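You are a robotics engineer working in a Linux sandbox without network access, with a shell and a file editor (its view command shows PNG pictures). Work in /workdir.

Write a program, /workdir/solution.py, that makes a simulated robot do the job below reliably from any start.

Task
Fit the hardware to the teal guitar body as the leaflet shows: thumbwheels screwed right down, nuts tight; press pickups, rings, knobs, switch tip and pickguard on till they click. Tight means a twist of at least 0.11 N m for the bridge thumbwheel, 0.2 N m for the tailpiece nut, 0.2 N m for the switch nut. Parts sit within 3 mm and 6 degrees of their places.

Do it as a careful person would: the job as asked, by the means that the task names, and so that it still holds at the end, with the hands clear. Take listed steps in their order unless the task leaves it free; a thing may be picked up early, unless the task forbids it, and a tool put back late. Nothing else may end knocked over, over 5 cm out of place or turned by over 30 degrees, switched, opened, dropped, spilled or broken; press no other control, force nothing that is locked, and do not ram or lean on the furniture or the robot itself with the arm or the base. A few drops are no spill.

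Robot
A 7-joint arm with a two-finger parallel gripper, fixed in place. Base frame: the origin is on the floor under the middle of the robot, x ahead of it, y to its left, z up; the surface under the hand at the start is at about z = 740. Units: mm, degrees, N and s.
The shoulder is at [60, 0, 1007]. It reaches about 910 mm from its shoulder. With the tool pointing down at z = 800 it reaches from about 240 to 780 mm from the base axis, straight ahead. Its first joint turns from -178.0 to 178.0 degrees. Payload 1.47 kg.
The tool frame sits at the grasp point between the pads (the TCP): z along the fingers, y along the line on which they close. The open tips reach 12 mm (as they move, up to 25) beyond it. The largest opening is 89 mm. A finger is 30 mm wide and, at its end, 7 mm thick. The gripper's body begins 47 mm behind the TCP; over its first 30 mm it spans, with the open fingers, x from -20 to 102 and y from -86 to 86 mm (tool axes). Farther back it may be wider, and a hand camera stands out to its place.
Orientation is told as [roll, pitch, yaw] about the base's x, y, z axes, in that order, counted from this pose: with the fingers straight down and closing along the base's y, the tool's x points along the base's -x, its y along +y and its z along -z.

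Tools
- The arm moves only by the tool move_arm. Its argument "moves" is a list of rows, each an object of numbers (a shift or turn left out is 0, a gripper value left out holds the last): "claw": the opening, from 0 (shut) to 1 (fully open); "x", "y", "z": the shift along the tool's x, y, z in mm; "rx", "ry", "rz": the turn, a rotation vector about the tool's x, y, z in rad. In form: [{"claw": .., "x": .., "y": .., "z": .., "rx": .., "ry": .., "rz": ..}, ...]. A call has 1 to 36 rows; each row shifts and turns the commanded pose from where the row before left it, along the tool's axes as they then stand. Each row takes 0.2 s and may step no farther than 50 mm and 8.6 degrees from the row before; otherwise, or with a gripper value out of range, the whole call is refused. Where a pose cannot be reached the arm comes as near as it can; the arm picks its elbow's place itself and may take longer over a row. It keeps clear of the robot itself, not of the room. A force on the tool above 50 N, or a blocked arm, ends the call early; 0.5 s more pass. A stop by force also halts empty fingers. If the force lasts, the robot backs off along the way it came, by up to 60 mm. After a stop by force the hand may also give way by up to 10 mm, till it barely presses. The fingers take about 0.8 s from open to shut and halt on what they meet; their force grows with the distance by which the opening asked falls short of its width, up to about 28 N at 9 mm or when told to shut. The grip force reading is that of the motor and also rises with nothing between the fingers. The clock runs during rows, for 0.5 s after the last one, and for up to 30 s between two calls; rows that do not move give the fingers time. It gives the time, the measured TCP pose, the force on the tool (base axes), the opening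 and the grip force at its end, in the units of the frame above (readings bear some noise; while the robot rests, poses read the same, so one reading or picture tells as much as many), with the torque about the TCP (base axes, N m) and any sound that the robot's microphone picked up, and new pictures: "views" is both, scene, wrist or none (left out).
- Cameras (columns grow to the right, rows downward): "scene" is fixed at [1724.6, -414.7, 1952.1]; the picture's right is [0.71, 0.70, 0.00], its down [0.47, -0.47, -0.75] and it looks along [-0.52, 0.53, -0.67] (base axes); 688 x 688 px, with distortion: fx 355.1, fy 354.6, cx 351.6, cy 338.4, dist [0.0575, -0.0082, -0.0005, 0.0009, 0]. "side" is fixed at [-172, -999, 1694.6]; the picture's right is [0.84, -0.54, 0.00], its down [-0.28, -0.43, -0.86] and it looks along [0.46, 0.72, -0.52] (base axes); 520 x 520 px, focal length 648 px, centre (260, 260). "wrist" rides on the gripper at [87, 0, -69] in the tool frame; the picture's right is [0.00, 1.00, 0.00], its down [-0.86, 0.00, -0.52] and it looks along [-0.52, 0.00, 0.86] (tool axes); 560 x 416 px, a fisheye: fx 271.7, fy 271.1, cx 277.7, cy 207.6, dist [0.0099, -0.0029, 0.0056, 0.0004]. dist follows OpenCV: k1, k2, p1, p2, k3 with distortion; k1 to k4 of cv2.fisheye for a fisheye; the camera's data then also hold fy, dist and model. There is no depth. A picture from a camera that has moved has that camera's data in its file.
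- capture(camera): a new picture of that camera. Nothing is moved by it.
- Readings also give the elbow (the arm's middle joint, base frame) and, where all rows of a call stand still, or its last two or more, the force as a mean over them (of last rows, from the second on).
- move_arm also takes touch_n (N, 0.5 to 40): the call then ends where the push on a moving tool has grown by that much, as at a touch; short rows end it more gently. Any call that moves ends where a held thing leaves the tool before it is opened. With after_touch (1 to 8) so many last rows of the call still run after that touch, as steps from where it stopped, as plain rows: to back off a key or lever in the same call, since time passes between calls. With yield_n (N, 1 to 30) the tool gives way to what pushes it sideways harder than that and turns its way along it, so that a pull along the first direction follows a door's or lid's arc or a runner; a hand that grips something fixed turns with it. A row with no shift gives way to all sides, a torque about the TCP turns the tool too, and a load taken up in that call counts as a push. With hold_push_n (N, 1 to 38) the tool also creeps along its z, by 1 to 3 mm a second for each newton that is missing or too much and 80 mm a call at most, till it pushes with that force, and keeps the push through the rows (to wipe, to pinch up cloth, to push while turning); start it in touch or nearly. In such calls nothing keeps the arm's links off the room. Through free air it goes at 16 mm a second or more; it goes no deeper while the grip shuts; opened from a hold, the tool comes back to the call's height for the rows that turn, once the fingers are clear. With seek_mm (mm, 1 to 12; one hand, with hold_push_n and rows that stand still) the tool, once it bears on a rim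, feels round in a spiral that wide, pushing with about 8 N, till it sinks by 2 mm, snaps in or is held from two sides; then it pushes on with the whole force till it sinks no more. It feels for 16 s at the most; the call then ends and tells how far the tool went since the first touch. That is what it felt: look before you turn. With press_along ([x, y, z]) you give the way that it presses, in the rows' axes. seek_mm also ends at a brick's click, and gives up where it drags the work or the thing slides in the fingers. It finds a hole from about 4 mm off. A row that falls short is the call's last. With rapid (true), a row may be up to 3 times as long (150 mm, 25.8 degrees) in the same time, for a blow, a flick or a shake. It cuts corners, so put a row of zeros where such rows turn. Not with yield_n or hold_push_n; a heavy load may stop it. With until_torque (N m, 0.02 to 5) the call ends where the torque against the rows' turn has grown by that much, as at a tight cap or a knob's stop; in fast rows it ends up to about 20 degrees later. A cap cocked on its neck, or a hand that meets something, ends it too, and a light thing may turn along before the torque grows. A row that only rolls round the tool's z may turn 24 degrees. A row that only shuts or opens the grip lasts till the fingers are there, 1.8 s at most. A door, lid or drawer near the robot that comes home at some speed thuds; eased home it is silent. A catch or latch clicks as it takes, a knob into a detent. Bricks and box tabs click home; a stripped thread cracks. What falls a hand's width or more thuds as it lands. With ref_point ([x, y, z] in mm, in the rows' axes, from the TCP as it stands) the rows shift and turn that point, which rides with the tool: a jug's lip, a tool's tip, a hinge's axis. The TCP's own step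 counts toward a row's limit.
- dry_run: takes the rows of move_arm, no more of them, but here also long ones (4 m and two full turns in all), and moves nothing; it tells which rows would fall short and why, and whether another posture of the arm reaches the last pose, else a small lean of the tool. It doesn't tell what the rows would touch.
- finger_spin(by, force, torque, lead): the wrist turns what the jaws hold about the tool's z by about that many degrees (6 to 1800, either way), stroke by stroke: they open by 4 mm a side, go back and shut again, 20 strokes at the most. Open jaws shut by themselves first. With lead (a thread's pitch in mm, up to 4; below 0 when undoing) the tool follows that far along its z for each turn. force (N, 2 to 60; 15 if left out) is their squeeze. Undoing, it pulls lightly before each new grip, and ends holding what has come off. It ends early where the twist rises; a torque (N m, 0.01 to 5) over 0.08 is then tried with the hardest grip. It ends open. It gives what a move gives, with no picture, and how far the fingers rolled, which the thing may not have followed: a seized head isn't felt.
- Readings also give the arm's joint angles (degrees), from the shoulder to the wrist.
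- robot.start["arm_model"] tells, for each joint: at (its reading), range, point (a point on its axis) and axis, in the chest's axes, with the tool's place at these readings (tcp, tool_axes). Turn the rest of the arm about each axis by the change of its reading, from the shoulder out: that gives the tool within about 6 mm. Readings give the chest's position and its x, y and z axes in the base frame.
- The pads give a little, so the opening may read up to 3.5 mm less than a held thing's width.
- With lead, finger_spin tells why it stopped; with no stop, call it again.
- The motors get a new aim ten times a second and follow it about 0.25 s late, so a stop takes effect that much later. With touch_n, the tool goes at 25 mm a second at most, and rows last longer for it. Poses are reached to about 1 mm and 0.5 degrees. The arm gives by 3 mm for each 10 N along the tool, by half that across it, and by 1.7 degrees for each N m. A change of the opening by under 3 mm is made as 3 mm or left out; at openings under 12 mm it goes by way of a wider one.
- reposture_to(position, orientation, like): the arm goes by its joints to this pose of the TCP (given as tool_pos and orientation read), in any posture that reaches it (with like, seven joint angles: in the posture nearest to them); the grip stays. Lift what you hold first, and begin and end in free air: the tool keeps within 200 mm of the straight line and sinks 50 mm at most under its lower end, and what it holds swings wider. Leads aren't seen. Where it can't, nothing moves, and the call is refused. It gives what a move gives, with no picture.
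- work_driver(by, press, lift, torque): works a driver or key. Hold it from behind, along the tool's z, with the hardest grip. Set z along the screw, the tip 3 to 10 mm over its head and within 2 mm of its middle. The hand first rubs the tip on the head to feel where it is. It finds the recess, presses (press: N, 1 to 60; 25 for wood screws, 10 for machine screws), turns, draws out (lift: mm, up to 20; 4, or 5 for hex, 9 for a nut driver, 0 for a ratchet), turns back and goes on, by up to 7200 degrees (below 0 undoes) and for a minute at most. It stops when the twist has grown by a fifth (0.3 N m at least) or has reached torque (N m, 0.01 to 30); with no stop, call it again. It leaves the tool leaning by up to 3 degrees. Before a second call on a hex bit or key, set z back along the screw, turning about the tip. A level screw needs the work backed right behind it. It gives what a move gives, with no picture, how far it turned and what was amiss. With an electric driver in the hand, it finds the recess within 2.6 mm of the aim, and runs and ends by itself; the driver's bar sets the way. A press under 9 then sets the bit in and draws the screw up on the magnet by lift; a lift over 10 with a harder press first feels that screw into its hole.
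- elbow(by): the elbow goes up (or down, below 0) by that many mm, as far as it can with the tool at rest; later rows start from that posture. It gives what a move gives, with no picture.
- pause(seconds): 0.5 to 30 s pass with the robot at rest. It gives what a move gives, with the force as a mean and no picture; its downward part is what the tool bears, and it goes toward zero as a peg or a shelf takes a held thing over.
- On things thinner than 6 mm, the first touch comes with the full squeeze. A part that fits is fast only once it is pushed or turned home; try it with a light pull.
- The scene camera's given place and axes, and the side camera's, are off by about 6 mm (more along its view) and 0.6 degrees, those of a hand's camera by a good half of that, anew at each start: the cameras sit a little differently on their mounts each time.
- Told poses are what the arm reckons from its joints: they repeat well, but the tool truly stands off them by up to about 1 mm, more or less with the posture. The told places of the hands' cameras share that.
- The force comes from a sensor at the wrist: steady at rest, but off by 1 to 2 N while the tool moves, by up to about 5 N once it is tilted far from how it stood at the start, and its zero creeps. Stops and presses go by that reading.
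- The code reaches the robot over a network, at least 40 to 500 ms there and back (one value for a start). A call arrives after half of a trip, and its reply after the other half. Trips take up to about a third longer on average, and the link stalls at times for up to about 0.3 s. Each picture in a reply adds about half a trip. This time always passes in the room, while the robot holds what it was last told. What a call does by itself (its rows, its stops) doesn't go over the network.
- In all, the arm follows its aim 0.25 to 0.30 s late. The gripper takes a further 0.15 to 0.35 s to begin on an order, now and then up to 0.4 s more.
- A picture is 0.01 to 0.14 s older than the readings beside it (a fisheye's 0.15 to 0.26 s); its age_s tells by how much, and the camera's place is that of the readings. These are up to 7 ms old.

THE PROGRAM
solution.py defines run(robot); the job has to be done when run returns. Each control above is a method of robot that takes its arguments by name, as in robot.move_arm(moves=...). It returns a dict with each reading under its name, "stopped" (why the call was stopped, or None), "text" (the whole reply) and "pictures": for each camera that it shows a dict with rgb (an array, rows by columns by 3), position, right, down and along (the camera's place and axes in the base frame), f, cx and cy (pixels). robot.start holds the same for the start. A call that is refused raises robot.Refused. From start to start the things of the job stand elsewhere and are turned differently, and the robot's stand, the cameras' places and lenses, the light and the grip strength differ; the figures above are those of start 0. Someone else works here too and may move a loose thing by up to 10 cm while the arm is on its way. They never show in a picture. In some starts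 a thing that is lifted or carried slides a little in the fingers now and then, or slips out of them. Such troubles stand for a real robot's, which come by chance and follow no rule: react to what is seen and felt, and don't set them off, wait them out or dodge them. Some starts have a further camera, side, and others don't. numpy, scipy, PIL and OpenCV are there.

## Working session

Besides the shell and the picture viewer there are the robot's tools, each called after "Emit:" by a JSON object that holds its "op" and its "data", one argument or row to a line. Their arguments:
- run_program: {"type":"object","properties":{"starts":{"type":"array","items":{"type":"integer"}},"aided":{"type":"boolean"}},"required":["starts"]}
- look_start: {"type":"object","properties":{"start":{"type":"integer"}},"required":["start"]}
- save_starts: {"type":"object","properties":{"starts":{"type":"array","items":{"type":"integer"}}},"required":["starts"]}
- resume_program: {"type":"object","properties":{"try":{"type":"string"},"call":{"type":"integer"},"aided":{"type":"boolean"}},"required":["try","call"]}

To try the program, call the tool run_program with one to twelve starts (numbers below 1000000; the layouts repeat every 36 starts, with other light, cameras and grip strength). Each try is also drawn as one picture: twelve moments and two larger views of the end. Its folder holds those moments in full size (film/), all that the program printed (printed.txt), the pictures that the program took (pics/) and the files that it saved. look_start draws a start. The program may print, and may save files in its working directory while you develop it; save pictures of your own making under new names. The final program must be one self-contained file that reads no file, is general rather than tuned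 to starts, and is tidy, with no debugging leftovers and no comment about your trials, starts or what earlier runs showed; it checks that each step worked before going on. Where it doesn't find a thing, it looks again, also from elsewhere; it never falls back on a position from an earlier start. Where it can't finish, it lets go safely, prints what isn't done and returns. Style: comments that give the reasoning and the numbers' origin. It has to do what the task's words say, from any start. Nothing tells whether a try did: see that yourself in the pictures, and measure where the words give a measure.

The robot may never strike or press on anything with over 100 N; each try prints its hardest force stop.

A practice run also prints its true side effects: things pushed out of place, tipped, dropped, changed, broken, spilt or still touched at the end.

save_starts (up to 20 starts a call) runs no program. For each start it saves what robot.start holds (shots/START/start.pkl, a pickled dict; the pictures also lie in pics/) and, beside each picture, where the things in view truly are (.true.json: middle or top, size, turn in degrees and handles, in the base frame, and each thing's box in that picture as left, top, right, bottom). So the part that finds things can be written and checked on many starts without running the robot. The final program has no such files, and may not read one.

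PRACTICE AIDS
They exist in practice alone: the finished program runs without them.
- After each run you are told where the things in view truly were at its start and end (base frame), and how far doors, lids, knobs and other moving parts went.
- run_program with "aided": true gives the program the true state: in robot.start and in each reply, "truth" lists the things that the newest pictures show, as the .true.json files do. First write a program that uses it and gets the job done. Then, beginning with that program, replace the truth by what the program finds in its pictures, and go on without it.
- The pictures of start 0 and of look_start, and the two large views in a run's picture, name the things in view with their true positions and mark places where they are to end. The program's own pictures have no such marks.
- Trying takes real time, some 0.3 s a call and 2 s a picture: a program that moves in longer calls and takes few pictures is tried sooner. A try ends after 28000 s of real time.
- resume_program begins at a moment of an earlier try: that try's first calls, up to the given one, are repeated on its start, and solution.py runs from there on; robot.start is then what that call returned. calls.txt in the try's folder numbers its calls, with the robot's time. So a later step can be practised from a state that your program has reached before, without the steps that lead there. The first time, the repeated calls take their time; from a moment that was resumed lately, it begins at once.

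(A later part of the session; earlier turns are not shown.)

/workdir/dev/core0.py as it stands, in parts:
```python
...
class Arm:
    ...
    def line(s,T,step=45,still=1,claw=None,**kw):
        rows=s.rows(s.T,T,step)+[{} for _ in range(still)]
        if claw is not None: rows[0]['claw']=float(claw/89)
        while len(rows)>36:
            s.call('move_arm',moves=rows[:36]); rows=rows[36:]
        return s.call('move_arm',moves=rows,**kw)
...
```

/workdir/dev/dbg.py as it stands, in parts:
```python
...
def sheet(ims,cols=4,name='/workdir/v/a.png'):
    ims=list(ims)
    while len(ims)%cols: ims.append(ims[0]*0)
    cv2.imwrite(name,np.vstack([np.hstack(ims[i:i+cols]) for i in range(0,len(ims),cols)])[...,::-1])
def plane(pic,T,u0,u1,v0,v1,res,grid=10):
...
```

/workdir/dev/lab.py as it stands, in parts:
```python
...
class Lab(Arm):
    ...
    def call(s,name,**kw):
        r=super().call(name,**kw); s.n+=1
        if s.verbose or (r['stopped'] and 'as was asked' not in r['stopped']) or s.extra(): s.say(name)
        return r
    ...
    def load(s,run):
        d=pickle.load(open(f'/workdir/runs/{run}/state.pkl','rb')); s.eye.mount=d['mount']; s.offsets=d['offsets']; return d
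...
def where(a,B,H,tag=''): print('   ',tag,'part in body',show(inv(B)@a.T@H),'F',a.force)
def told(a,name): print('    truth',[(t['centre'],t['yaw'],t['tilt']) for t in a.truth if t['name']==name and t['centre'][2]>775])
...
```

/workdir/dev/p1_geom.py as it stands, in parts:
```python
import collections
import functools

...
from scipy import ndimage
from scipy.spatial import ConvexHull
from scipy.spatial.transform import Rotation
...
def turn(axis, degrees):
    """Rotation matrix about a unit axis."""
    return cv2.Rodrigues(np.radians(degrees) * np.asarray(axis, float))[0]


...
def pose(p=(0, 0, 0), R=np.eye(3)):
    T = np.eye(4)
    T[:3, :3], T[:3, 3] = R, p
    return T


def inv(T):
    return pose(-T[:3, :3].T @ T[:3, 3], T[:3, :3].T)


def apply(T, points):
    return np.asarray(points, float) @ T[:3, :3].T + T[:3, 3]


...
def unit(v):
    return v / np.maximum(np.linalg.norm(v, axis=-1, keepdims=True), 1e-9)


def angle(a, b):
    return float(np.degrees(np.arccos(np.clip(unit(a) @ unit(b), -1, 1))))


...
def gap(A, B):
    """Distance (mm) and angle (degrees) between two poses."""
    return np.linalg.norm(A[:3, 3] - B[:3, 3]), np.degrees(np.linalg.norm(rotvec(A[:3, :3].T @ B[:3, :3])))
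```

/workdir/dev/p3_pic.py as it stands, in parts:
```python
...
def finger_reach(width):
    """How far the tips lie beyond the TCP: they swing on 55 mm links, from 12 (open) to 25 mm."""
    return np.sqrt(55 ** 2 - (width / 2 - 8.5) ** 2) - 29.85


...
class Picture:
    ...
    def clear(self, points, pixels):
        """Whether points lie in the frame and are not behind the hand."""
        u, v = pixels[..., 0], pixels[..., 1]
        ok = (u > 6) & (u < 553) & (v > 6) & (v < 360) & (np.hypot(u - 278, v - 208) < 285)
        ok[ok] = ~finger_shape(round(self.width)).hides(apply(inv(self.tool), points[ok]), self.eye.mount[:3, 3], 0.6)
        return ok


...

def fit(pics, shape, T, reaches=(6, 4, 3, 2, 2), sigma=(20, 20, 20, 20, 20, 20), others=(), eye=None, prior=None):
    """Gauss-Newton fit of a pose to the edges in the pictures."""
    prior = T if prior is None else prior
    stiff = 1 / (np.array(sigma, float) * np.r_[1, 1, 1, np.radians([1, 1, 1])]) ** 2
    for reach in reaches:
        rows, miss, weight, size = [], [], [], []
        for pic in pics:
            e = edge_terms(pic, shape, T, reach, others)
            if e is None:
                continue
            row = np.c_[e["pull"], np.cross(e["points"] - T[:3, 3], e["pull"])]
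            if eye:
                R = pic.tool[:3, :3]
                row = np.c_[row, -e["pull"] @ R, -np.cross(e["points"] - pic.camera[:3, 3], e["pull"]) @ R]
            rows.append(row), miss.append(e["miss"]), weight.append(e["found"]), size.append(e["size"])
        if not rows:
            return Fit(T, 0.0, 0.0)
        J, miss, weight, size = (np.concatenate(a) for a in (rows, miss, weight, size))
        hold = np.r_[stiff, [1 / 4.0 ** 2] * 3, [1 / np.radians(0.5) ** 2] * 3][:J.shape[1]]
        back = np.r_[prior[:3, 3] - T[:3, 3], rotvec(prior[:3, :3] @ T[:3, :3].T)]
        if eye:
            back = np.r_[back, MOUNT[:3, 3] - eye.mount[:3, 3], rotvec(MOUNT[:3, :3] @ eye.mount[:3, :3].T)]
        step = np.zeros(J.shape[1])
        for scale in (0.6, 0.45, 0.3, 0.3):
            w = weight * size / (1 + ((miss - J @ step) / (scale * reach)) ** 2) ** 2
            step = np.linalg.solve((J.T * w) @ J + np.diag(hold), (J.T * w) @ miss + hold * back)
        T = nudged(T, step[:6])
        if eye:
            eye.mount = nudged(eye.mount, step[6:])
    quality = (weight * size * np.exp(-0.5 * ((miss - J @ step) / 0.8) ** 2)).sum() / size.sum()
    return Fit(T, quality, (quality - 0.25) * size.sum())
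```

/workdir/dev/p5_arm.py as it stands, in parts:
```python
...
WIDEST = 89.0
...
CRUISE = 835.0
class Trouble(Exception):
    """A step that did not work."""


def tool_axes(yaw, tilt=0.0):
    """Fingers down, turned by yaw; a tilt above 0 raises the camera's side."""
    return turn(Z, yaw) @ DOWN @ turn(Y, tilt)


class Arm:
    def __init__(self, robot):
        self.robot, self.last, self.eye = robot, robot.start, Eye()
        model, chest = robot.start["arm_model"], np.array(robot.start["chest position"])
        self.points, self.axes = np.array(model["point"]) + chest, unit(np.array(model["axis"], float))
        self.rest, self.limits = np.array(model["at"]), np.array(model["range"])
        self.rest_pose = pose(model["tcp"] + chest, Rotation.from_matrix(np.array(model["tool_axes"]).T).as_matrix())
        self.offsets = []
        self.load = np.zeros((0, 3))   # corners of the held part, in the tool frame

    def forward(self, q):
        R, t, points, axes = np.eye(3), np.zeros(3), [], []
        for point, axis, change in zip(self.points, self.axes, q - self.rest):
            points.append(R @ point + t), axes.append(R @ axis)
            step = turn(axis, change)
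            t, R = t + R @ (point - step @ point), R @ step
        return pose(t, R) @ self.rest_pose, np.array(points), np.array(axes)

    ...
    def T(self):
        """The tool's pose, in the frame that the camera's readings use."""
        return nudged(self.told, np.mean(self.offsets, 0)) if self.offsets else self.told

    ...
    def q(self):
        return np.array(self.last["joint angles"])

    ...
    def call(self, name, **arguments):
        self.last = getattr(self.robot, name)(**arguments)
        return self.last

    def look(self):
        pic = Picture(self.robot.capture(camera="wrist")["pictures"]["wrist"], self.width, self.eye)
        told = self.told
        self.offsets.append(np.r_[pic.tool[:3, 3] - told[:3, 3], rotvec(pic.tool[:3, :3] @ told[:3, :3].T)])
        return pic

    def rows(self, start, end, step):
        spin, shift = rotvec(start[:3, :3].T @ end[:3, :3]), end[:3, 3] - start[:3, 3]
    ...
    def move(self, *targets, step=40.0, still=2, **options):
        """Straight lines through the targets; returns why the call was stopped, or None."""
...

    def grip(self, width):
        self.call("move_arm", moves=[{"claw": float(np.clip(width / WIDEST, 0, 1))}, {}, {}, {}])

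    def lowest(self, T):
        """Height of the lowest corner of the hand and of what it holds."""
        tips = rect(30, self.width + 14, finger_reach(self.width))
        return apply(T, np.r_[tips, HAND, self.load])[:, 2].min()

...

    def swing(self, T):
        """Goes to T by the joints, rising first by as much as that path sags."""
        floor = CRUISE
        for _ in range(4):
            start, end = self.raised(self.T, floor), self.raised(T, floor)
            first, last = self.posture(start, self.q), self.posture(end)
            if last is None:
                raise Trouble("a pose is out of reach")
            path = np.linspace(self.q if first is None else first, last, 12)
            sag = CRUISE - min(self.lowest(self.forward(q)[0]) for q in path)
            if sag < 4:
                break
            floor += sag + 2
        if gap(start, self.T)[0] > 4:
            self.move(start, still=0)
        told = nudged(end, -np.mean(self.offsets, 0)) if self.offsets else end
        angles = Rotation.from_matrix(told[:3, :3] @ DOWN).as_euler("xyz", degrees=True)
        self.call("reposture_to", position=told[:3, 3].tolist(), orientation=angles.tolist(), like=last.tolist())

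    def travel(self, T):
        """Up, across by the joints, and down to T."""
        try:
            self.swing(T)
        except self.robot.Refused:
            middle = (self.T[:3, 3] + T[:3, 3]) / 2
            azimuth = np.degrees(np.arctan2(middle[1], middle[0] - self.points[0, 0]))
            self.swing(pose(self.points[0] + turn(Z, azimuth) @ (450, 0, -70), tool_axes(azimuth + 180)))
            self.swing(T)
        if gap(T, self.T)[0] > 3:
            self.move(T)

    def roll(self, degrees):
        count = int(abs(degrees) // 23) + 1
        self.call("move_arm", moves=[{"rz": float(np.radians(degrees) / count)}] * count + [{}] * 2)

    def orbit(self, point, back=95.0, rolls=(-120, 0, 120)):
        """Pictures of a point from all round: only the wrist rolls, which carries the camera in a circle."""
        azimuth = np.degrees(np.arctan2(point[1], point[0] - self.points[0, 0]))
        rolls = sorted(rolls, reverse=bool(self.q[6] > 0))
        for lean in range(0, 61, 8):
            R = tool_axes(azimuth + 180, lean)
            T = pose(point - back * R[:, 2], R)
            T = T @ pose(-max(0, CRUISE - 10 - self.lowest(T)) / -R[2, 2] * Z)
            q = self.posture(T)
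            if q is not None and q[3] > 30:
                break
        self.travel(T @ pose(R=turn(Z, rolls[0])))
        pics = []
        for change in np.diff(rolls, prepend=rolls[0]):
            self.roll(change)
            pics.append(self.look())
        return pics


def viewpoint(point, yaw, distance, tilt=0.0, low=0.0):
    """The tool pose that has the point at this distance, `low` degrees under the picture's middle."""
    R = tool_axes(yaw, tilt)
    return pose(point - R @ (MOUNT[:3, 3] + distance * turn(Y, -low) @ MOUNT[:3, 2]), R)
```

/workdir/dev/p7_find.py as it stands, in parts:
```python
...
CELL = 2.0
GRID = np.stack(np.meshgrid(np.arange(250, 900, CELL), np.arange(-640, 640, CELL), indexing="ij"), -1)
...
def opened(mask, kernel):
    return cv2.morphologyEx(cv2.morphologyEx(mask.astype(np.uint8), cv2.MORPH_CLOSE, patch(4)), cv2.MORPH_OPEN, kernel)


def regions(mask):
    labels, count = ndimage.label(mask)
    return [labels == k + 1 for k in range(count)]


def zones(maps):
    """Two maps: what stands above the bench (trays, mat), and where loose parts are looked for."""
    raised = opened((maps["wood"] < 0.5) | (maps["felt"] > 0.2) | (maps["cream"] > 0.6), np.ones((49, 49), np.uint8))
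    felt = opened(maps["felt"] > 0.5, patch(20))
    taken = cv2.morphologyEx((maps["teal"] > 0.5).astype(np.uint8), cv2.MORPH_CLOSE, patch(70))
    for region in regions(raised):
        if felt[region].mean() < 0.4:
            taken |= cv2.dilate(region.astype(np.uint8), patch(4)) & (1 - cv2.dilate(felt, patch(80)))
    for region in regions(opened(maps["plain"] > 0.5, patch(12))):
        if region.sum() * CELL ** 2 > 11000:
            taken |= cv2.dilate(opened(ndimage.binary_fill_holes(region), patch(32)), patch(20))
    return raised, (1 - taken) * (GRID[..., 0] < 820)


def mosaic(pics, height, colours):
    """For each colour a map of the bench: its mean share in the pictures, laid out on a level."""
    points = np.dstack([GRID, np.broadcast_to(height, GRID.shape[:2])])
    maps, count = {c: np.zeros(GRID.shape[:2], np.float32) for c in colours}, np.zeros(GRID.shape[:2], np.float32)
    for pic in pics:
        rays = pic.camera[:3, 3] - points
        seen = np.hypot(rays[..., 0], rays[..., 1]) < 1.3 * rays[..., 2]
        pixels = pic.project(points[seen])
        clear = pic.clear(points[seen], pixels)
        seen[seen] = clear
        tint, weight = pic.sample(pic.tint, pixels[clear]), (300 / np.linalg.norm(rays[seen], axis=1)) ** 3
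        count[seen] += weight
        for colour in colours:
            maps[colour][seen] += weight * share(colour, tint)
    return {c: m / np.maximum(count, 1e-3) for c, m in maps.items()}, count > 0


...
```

View /workdir/v/a.png

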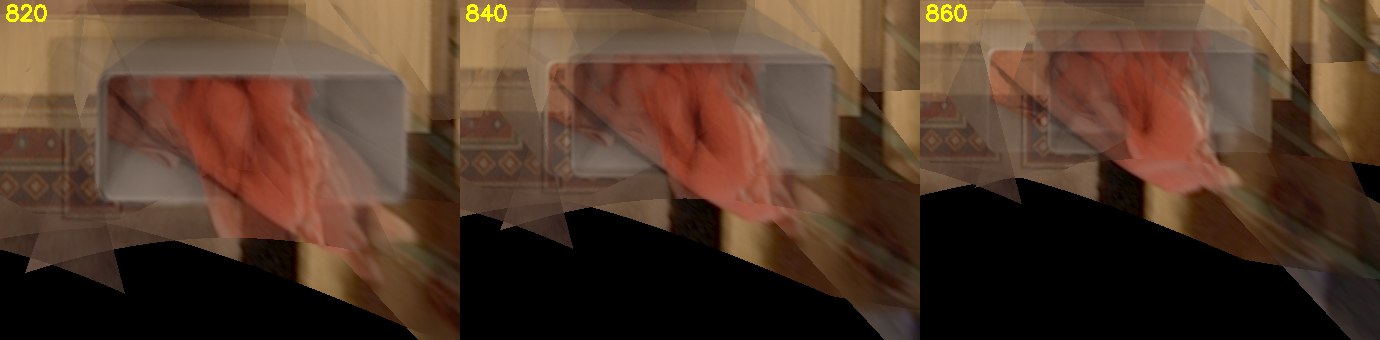

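```bash
cd /workdir/dev; mkdir -p ../old; cp *.py ../old/; python - <<'E'
import re
s=open('p3_pic.py').read()
s=s.replace('''def fit(pics, shape, T, reaches=(6, 4, 3, 2, 2), sigma=(20, 20, 20, 20, 20, 20), others=(), eye=None, prior=None):
    """Gauss-Newton fit of a pose to the edges in the pictures."""
    prior = T if prior is None else prior
    stiff = 1 / (np.array(sigma, float) * np.r_[1, 1, 1, np.radians([1, 1, 1])]) ** 2
''','''def stiffness(sigma, axes=np.eye(3)):
    """Inverse covariance of a pose that is known to sigma: mm along, and degrees about, three axes."""
    both = block_diag(axes, axes)
    return both / np.r_[sigma[:3], np.radians(sigma[3:])] ** 2 @ both.T


def fit(pics, shape, T, reaches, sigma, axes=np.eye(3), others=(), eye=None):
    """Gauss-Newton fit of a pose to the edges in the pictures."""
    prior, hold = T, stiffness(sigma, axes)
    if eye:
        hold = block_diag(hold, stiffness((4, 4, 4, 0.5, 0.5, 0.5)))
''')
s=s.replace('''        hold = np.r_[stiff, [1 / 4.0 ** 2] * 3, [1 / np.radians(0.5) ** 2] * 3][:J.shape[1]]
''','')
s=s.replace("(J.T * w) @ J + np.diag(hold), (J.T * w) @ miss + hold * back)","(J.T * w) @ J + hold, (J.T * w) @ miss + hold @ back)")
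open('p3_pic.py','w').write(s)
s=open('p1_geom.py').read()
s=s.replace("from scipy.spatial import ConvexHull","from scipy.linalg import block_diag\nfrom scipy.spatial import ConvexHull")
open('p1_geom.py','w').write(s)

s=open('p5_arm.py').read()
s=s.replace('''        self.load = np.zeros((0, 3))   # corners of the held part, in the tool frame
''','''        self.load = np.zeros((0, 3))   # corners of the held part, in the tool frame
        self.tall = np.zeros((0, 3))   # points on things that reach above the cruising height
        self.held = 0.0                # width of the held part
        self.clicked = False
''')
s=s.replace('''        self.last = getattr(self.robot, name)(**arguments)
        return self.last
''','''        self.last = getattr(self.robot, name)(**arguments)
        self.clicked |= any(line.startswith("heard") and ("snap" in line or "click" in line) for line in self.last["text"].splitlines())
        if self.held and (self.width < self.held / 2 or "left the tool" in str(self.last["stopped"])):
            self.let_go()
            raise Slip("the part slipped out of the fingers")
        return self.last

    def let_go(self):
        self.held, self.load = 0.0, np.zeros((0, 3))
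''')
s=s.replace('''    """A step that did not work."""
''','''    """A step that did not work."""


class Slip(Trouble):
    """The held part has left the fingers."""
''')
s=s.replace('''    def grip(self, width):
''','''    def settle(self, T):
        """Corrects the last millimetre: the readings are steadier than the moves."""
        for _ in range(3):
            if np.all(np.less(gap(T, self.T), (0.25, 0.3))):
                break
            self.move(T)

    def feel(self, T, step=5.0, force=3.0):
        """Goes to T unless something is in the way, and returns the distance that is left.

        The force wanders by 1 to 2 N on the move, so a stop counts only if it comes again at the same place.
        """
        for _ in range(4):
            before = self.T
            if not self.move(T, step=step, touch_n=force) or gap(before, self.T)[0] < 0.8:
                break
        return gap(T, self.T)[0]

    def grip(self, width):
''')
s=s.replace('''    def swing(self, T):''','''    def clear(self, T):
        """Whether the hand, in any roll, keeps off the tall things."""
        x, y, z = apply(inv(T), self.tall).T
        return not np.any((z < 30) & (np.hypot(x, y) < np.where(z < -35, 135, 60)))

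    def swing(self, T, direct=False):''')
s=s.replace('''            path = np.linspace(self.q if first is None else first, last, 12)
            sag = CRUISE - min(self.lowest(self.forward(q)[0]) for q in path)
''','''            path = [self.forward(q)[0] for q in np.linspace(self.q if first is None else first, last, 12)]
            sag = CRUISE - min(map(self.lowest, path))
''')
s=s.replace('''        if gap(start, self.T)[0] > 4:
            self.move(start, still=0)
''','''        if not direct and gap(start, end)[0] > 100 and not all(map(self.clear, path)):
            return False
        if gap(start, self.T)[0] > 4:
            self.move(start, still=0)
''')
s=s.replace('''        self.call("reposture_to", position=told[:3, 3].tolist(), orientation=angles.tolist(), like=last.tolist())

    def travel(self, T):
        """Up, across by the joints, and down to T."""
        try:
            self.swing(T)
        except self.robot.Refused:
            middle = (self.T[:3, 3] + T[:3, 3]) / 2
            azimuth = np.degrees(np.arctan2(middle[1], middle[0] - self.points[0, 0]))
            self.swing(pose(self.points[0] + turn(Z, azimuth) @ (450, 0, -70), tool_axes(azimuth + 180)))
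            self.swing(T)
        if gap(T, self.T)[0] > 3:
            self.move(T)
''','''        try:
            self.call("reposture_to", position=told[:3, 3].tolist(), orientation=angles.tolist(), like=last.tolist())
        except self.robot.Refused:
            return False
        return True

    def azimuth(self, point):
        return np.degrees(np.arctan2(point[1], point[0] - self.points[0, 0]))

    def travel(self, T):
        """Up, across by the joints, and down to T; if need be by way of a pose nearer to the base."""
        if not self.swing(T):
            azimuth = self.azimuth((self.T[:3, 3] + T[:3, 3]) / 2)
            self.swing(pose(self.points[0] + turn(Z, azimuth) @ (420, 0, -70), tool_axes(azimuth + 180)), True)
            if not self.swing(T, True):
                raise Trouble("the arm finds no way to a pose")
        if self.lowest(T) > CRUISE - 15:
            if gap(T, self.T)[0] > 3:
                self.move(T)
        else:
            self.move(self.raised(T, CRUISE - 5), still=0)
            if self.feel(T, force=4) > 3:
                raise Trouble("the hand met something on its way down")
''')
s=s.replace('''        azimuth = np.degrees(np.arctan2(point[1], point[0] - self.points[0, 0]))
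        rolls = sorted''','''        azimuth = self.azimuth(point)
        rolls = sorted''')
s=s.replace("if q is not None and q[3] > 30:","if q is not None and q[3] > 30 and self.clear(T):")
s=s.replace('''        for change in np.diff(rolls, prepend=rolls[0]):
            self.roll(change)''','''        for change in np.diff(rolls, prepend=rolls[0]):
            self.roll(change)''')
s=s[:s.index('\n\ndef viewpoint')]
open('p5_arm.py','w').write(s)
E
cat > p6_grasp.py <<'E'
from p5_arm import *

# Where the pads may bear: closing axis (None: any diameter), width, and two corners of the middle plane.
HOLDS = {
    "thumbwheel": [(None, 22, (0, 0, 0), (0, 0, 8))],
    "tailpiece nut": [(None, 25, (0, 0, 4.5), (0, 0, 13))],
    "switch nut": [(None, 26, (0, 0, 0), (0, 0, 8.8))],
    "knob": [(None, 22, (0, 0, 0), (0, 0, 15))],
    "switch tip": [(None, 12, (0, 0, 0), (0, 0, 16))],
    "tailpiece": [(Y, 20, (-26, 0, 0), (26, 0, 13)), (Z, 16.3, (-22, -6, 8.15), (22, 6, 8.15))],
    "bridge": [(Y, 14, (-44, 0, 0), (44, 0, 11)), (Z, 13, (-29, -3, 6.5), (29, 3, 6.5))],
    "bridge pickup": [(Y, 38, (-32, 0, 3), (32, 0, 24)), (X, 70, (0, -16, 3), (0, 16, 24))],
    "middle pickup": [(Y, 18, (-32, 0, 3), (32, 0, 24)), (X, 70, (0, -6, 3), (0, 6, 24))],
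    "neck pickup": [(Y, 38, (-32, 0, 3), (32, 0, 24)), (X, 70, (0, -16, 3), (0, 16, 24))],
    "ring": [(Y, 50.3, (-41, 0, 1), (41, 0, 8.5)), (X, 82.3, (0, -25, 1), (0, 25, 8.5))],
    "control plate": [(Y, 32, (-86, 0, 0), (86, 0, 3))],
    "pickguard": [(Y, 41.5, (-29, 0, 0), (35, 0, 3))],
}
# Thin parts that lie on stilts, far out: the hand may also cant about their length, which adds reach.
STILTS = {"control plate": 8, "pickguard": 12}


def headroom(T, points, width, opened):
    """How much farther the tool could go along its z before the hand meets one of the points."""
    x, y, z = apply(inv(T), points).T
    y, tip = np.abs(y), max(finger_reach(width), finger_reach(opened))
    room = 99.0
    for x0, x1, y0, y1, front in ((-16, 16, width / 2 - 0.5, opened / 2 + 8, tip + 1),
                                  (-12, 12, width / 2, opened / 2 + 14.5, tip - 15),
                                  (-19, 19, 0, opened / 2 + 28, tip - 33),
                                  (-23, 23, 0, opened / 2 + 44, -25),
                                  (-24, 106, 0, 88, -42),
                                  (-50, 125, 0, 88, -74)):
        under = z[(x > x0) & (x < x1) & (y > y0) & (y < y1)]
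        if len(under):
            room = min(room, under.min() - front)
    return room


class Grasp:
    """A way to hold a part: the tool's pose G in the part's frame, and the two faces that the pads may bear on."""

    def __init__(self, G, width, faces, handicap, play=8.0):
        self.G, self.width, self.faces, self.handicap, self.play = G, width, faces, handicap, play

    def backed(self, P, points, play):
        """The same grasp, drawn back until the hand clears the points while the part lies at P."""
        room = headroom(P @ self.G, points, self.width, min(self.width + play, WIDEST))
        return Grasp(self.G @ pose(min(room, 0) * Z), self.width, self.faces, self.handicap, self.play)

    @functools.cached_property
    def hold(self):
        """How deep the part reaches in between both pads, and how far off its middle and theirs it is held."""
        x, _, z = np.moveaxis(apply(inv(self.G), self.faces), -1, 0)
        depth = np.minimum(finger_reach(self.width) - z, 15 - np.abs(x))
        if depth.max(1).min() <= 0.1:
            return 0.1, 0.0
        on = depth > 0
        return depth.max(1).min(), np.hypot(x[on].mean() - x.mean(), z[on].mean() - z.mean()) + abs(x[on].mean())

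    def cost(self, *poses):
        """Prefers an upright hand and a deep, central hold."""
        bite, offset = self.hold
        return self.handicap + sum((angle(P[:3, :3] @ self.G[:3, 2], -Z) / 40) ** 2 for P in poses) + 6 / bite + offset / 20


def grasps(kind, P, leans):
    """All ways to hold a part that lies at P, as deep as is of use."""
    up = P[:3, :3].T @ Z
    for axis, width, low, high in HOLDS[kind]:
        low, high = np.array(low, float), np.array(high, float)
        lines = [np.linspace(a, b, min(int(2 * (b - a)) + 1, 44 if b - a > 40 else 12)) for a, b in zip(low, high)]
        patch = np.stack(np.meshgrid(*lines), -1).reshape(-1, 3)
        if axis is None:
            level = unit(np.cross(Z, up)) if abs(up[2]) < 0.995 else X
            closings = [turn(Z, a) @ level for a in range(0, 360, 15)]
        else:
            closings = [axis, -axis]
        slides = 10 * np.arange(-((high[0] - 15) // 10), (high[0] - 15) // 10 + 1) if high[0] > 40 else [0]
        for closing in (c for c in closings if abs(c @ up) < 0.6):
            faces = np.array([patch + closing * width / 2, patch - closing * width / 2])
            straight = -Z if abs(closing[2]) < 0.5 else Y
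            for lean, cant in itertools.product(leans, (0, -5, 5, -10, 10) if kind in STILTS else (0,)):
                R = turn(X, cant) @ np.c_[np.cross(closing, straight), closing, straight] @ turn(Y, lean)
                tilt = angle(R[:, 2], -up)
                if tilt > 73:
                    continue
                for slide, side in itertools.product(slides, (0, -5, 5, -10, 10) if tilt > 8 and len(slides) < 7 else (0,)):
                    middle = (low + high) / 2 + slide * X
                    near = faces[:, np.abs((patch - middle) @ R[:, 0] - side) < (15 if len(slides) < 7 else 8)]
                    if near.size:
                        depth = min(((near - middle) @ R[:, 2]).max() + 2, 14)
                        yield Grasp(pose(middle + R @ (side, 0, depth - finger_reach(width)), R), width, faces, abs(cant) / 5)
E
sed -i 's/^import functools/import functools\nimport itertools/' p1_geom.py
sed -i '/^STILTS = /d' p7_find.py
python - <<'E'
import re
s=open('/workdir/dev/p7_find.py').read()
old=s[s.index('def zones(maps)'):s.index('def mosaic(')]
new='''def zones(maps):
    """Three maps: what stands above the bench, the big pale things among that, and where loose parts are looked for."""
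    raised = opened((maps["wood"] < 0.5) | (maps["felt"] > 0.2) | (maps["cream"] > 0.6), np.ones((49, 49), np.uint8))
    felt = opened(maps["felt"] > 0.5, patch(20))
    taken = cv2.morphologyEx((maps["teal"] > 0.5).astype(np.uint8), cv2.MORPH_CLOSE, patch(70))
    bulky = np.zeros_like(taken)
    for region in regions(raised):
        if felt[region].mean() < 0.4:
            taken |= cv2.dilate(region.astype(np.uint8), patch(4)) & (1 - cv2.dilate(felt, patch(80)))
    for region in regions(opened(maps["plain"] > 0.5, patch(12))):
        if region.sum() * CELL ** 2 > 7500:
            bulky |= opened(ndimage.binary_fill_holes(region), patch(36))
    return raised, bulky, (1 - (taken | cv2.dilate(bulky, patch(20)))) * (GRID[..., 0] < 820)


'''
s=s.replace(old,new)
open('/workdir/dev/p7_find.py','w').write(s)
E
cat > /tmp/m1.py <<'E'
import sys; sys.path.insert(0,'/workdir/dev')
from lab import *
from p7_find import *
R=pickle.load(open('/tmp/survey.pkl','rb'))
ims=[]
for r in R:
    m={k:v/255. for k,v in r['maps'].items()}; raised,bulky,free=zones(m)
    im=np.dstack([bulky*200,r['maps']['plain']//2+r['maps']['wood']//4,raised*110+(1-free)*120]).astype('uint8')
    ims.append(cv2.resize(np.ascontiguousarray(im[::-1,::-1]),None,fx=.7,fy=.7,interpolation=cv2.INTER_AREA))
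sheet(ims,3)
E
python /tmp/m1.py
```

```text
(no output)
```

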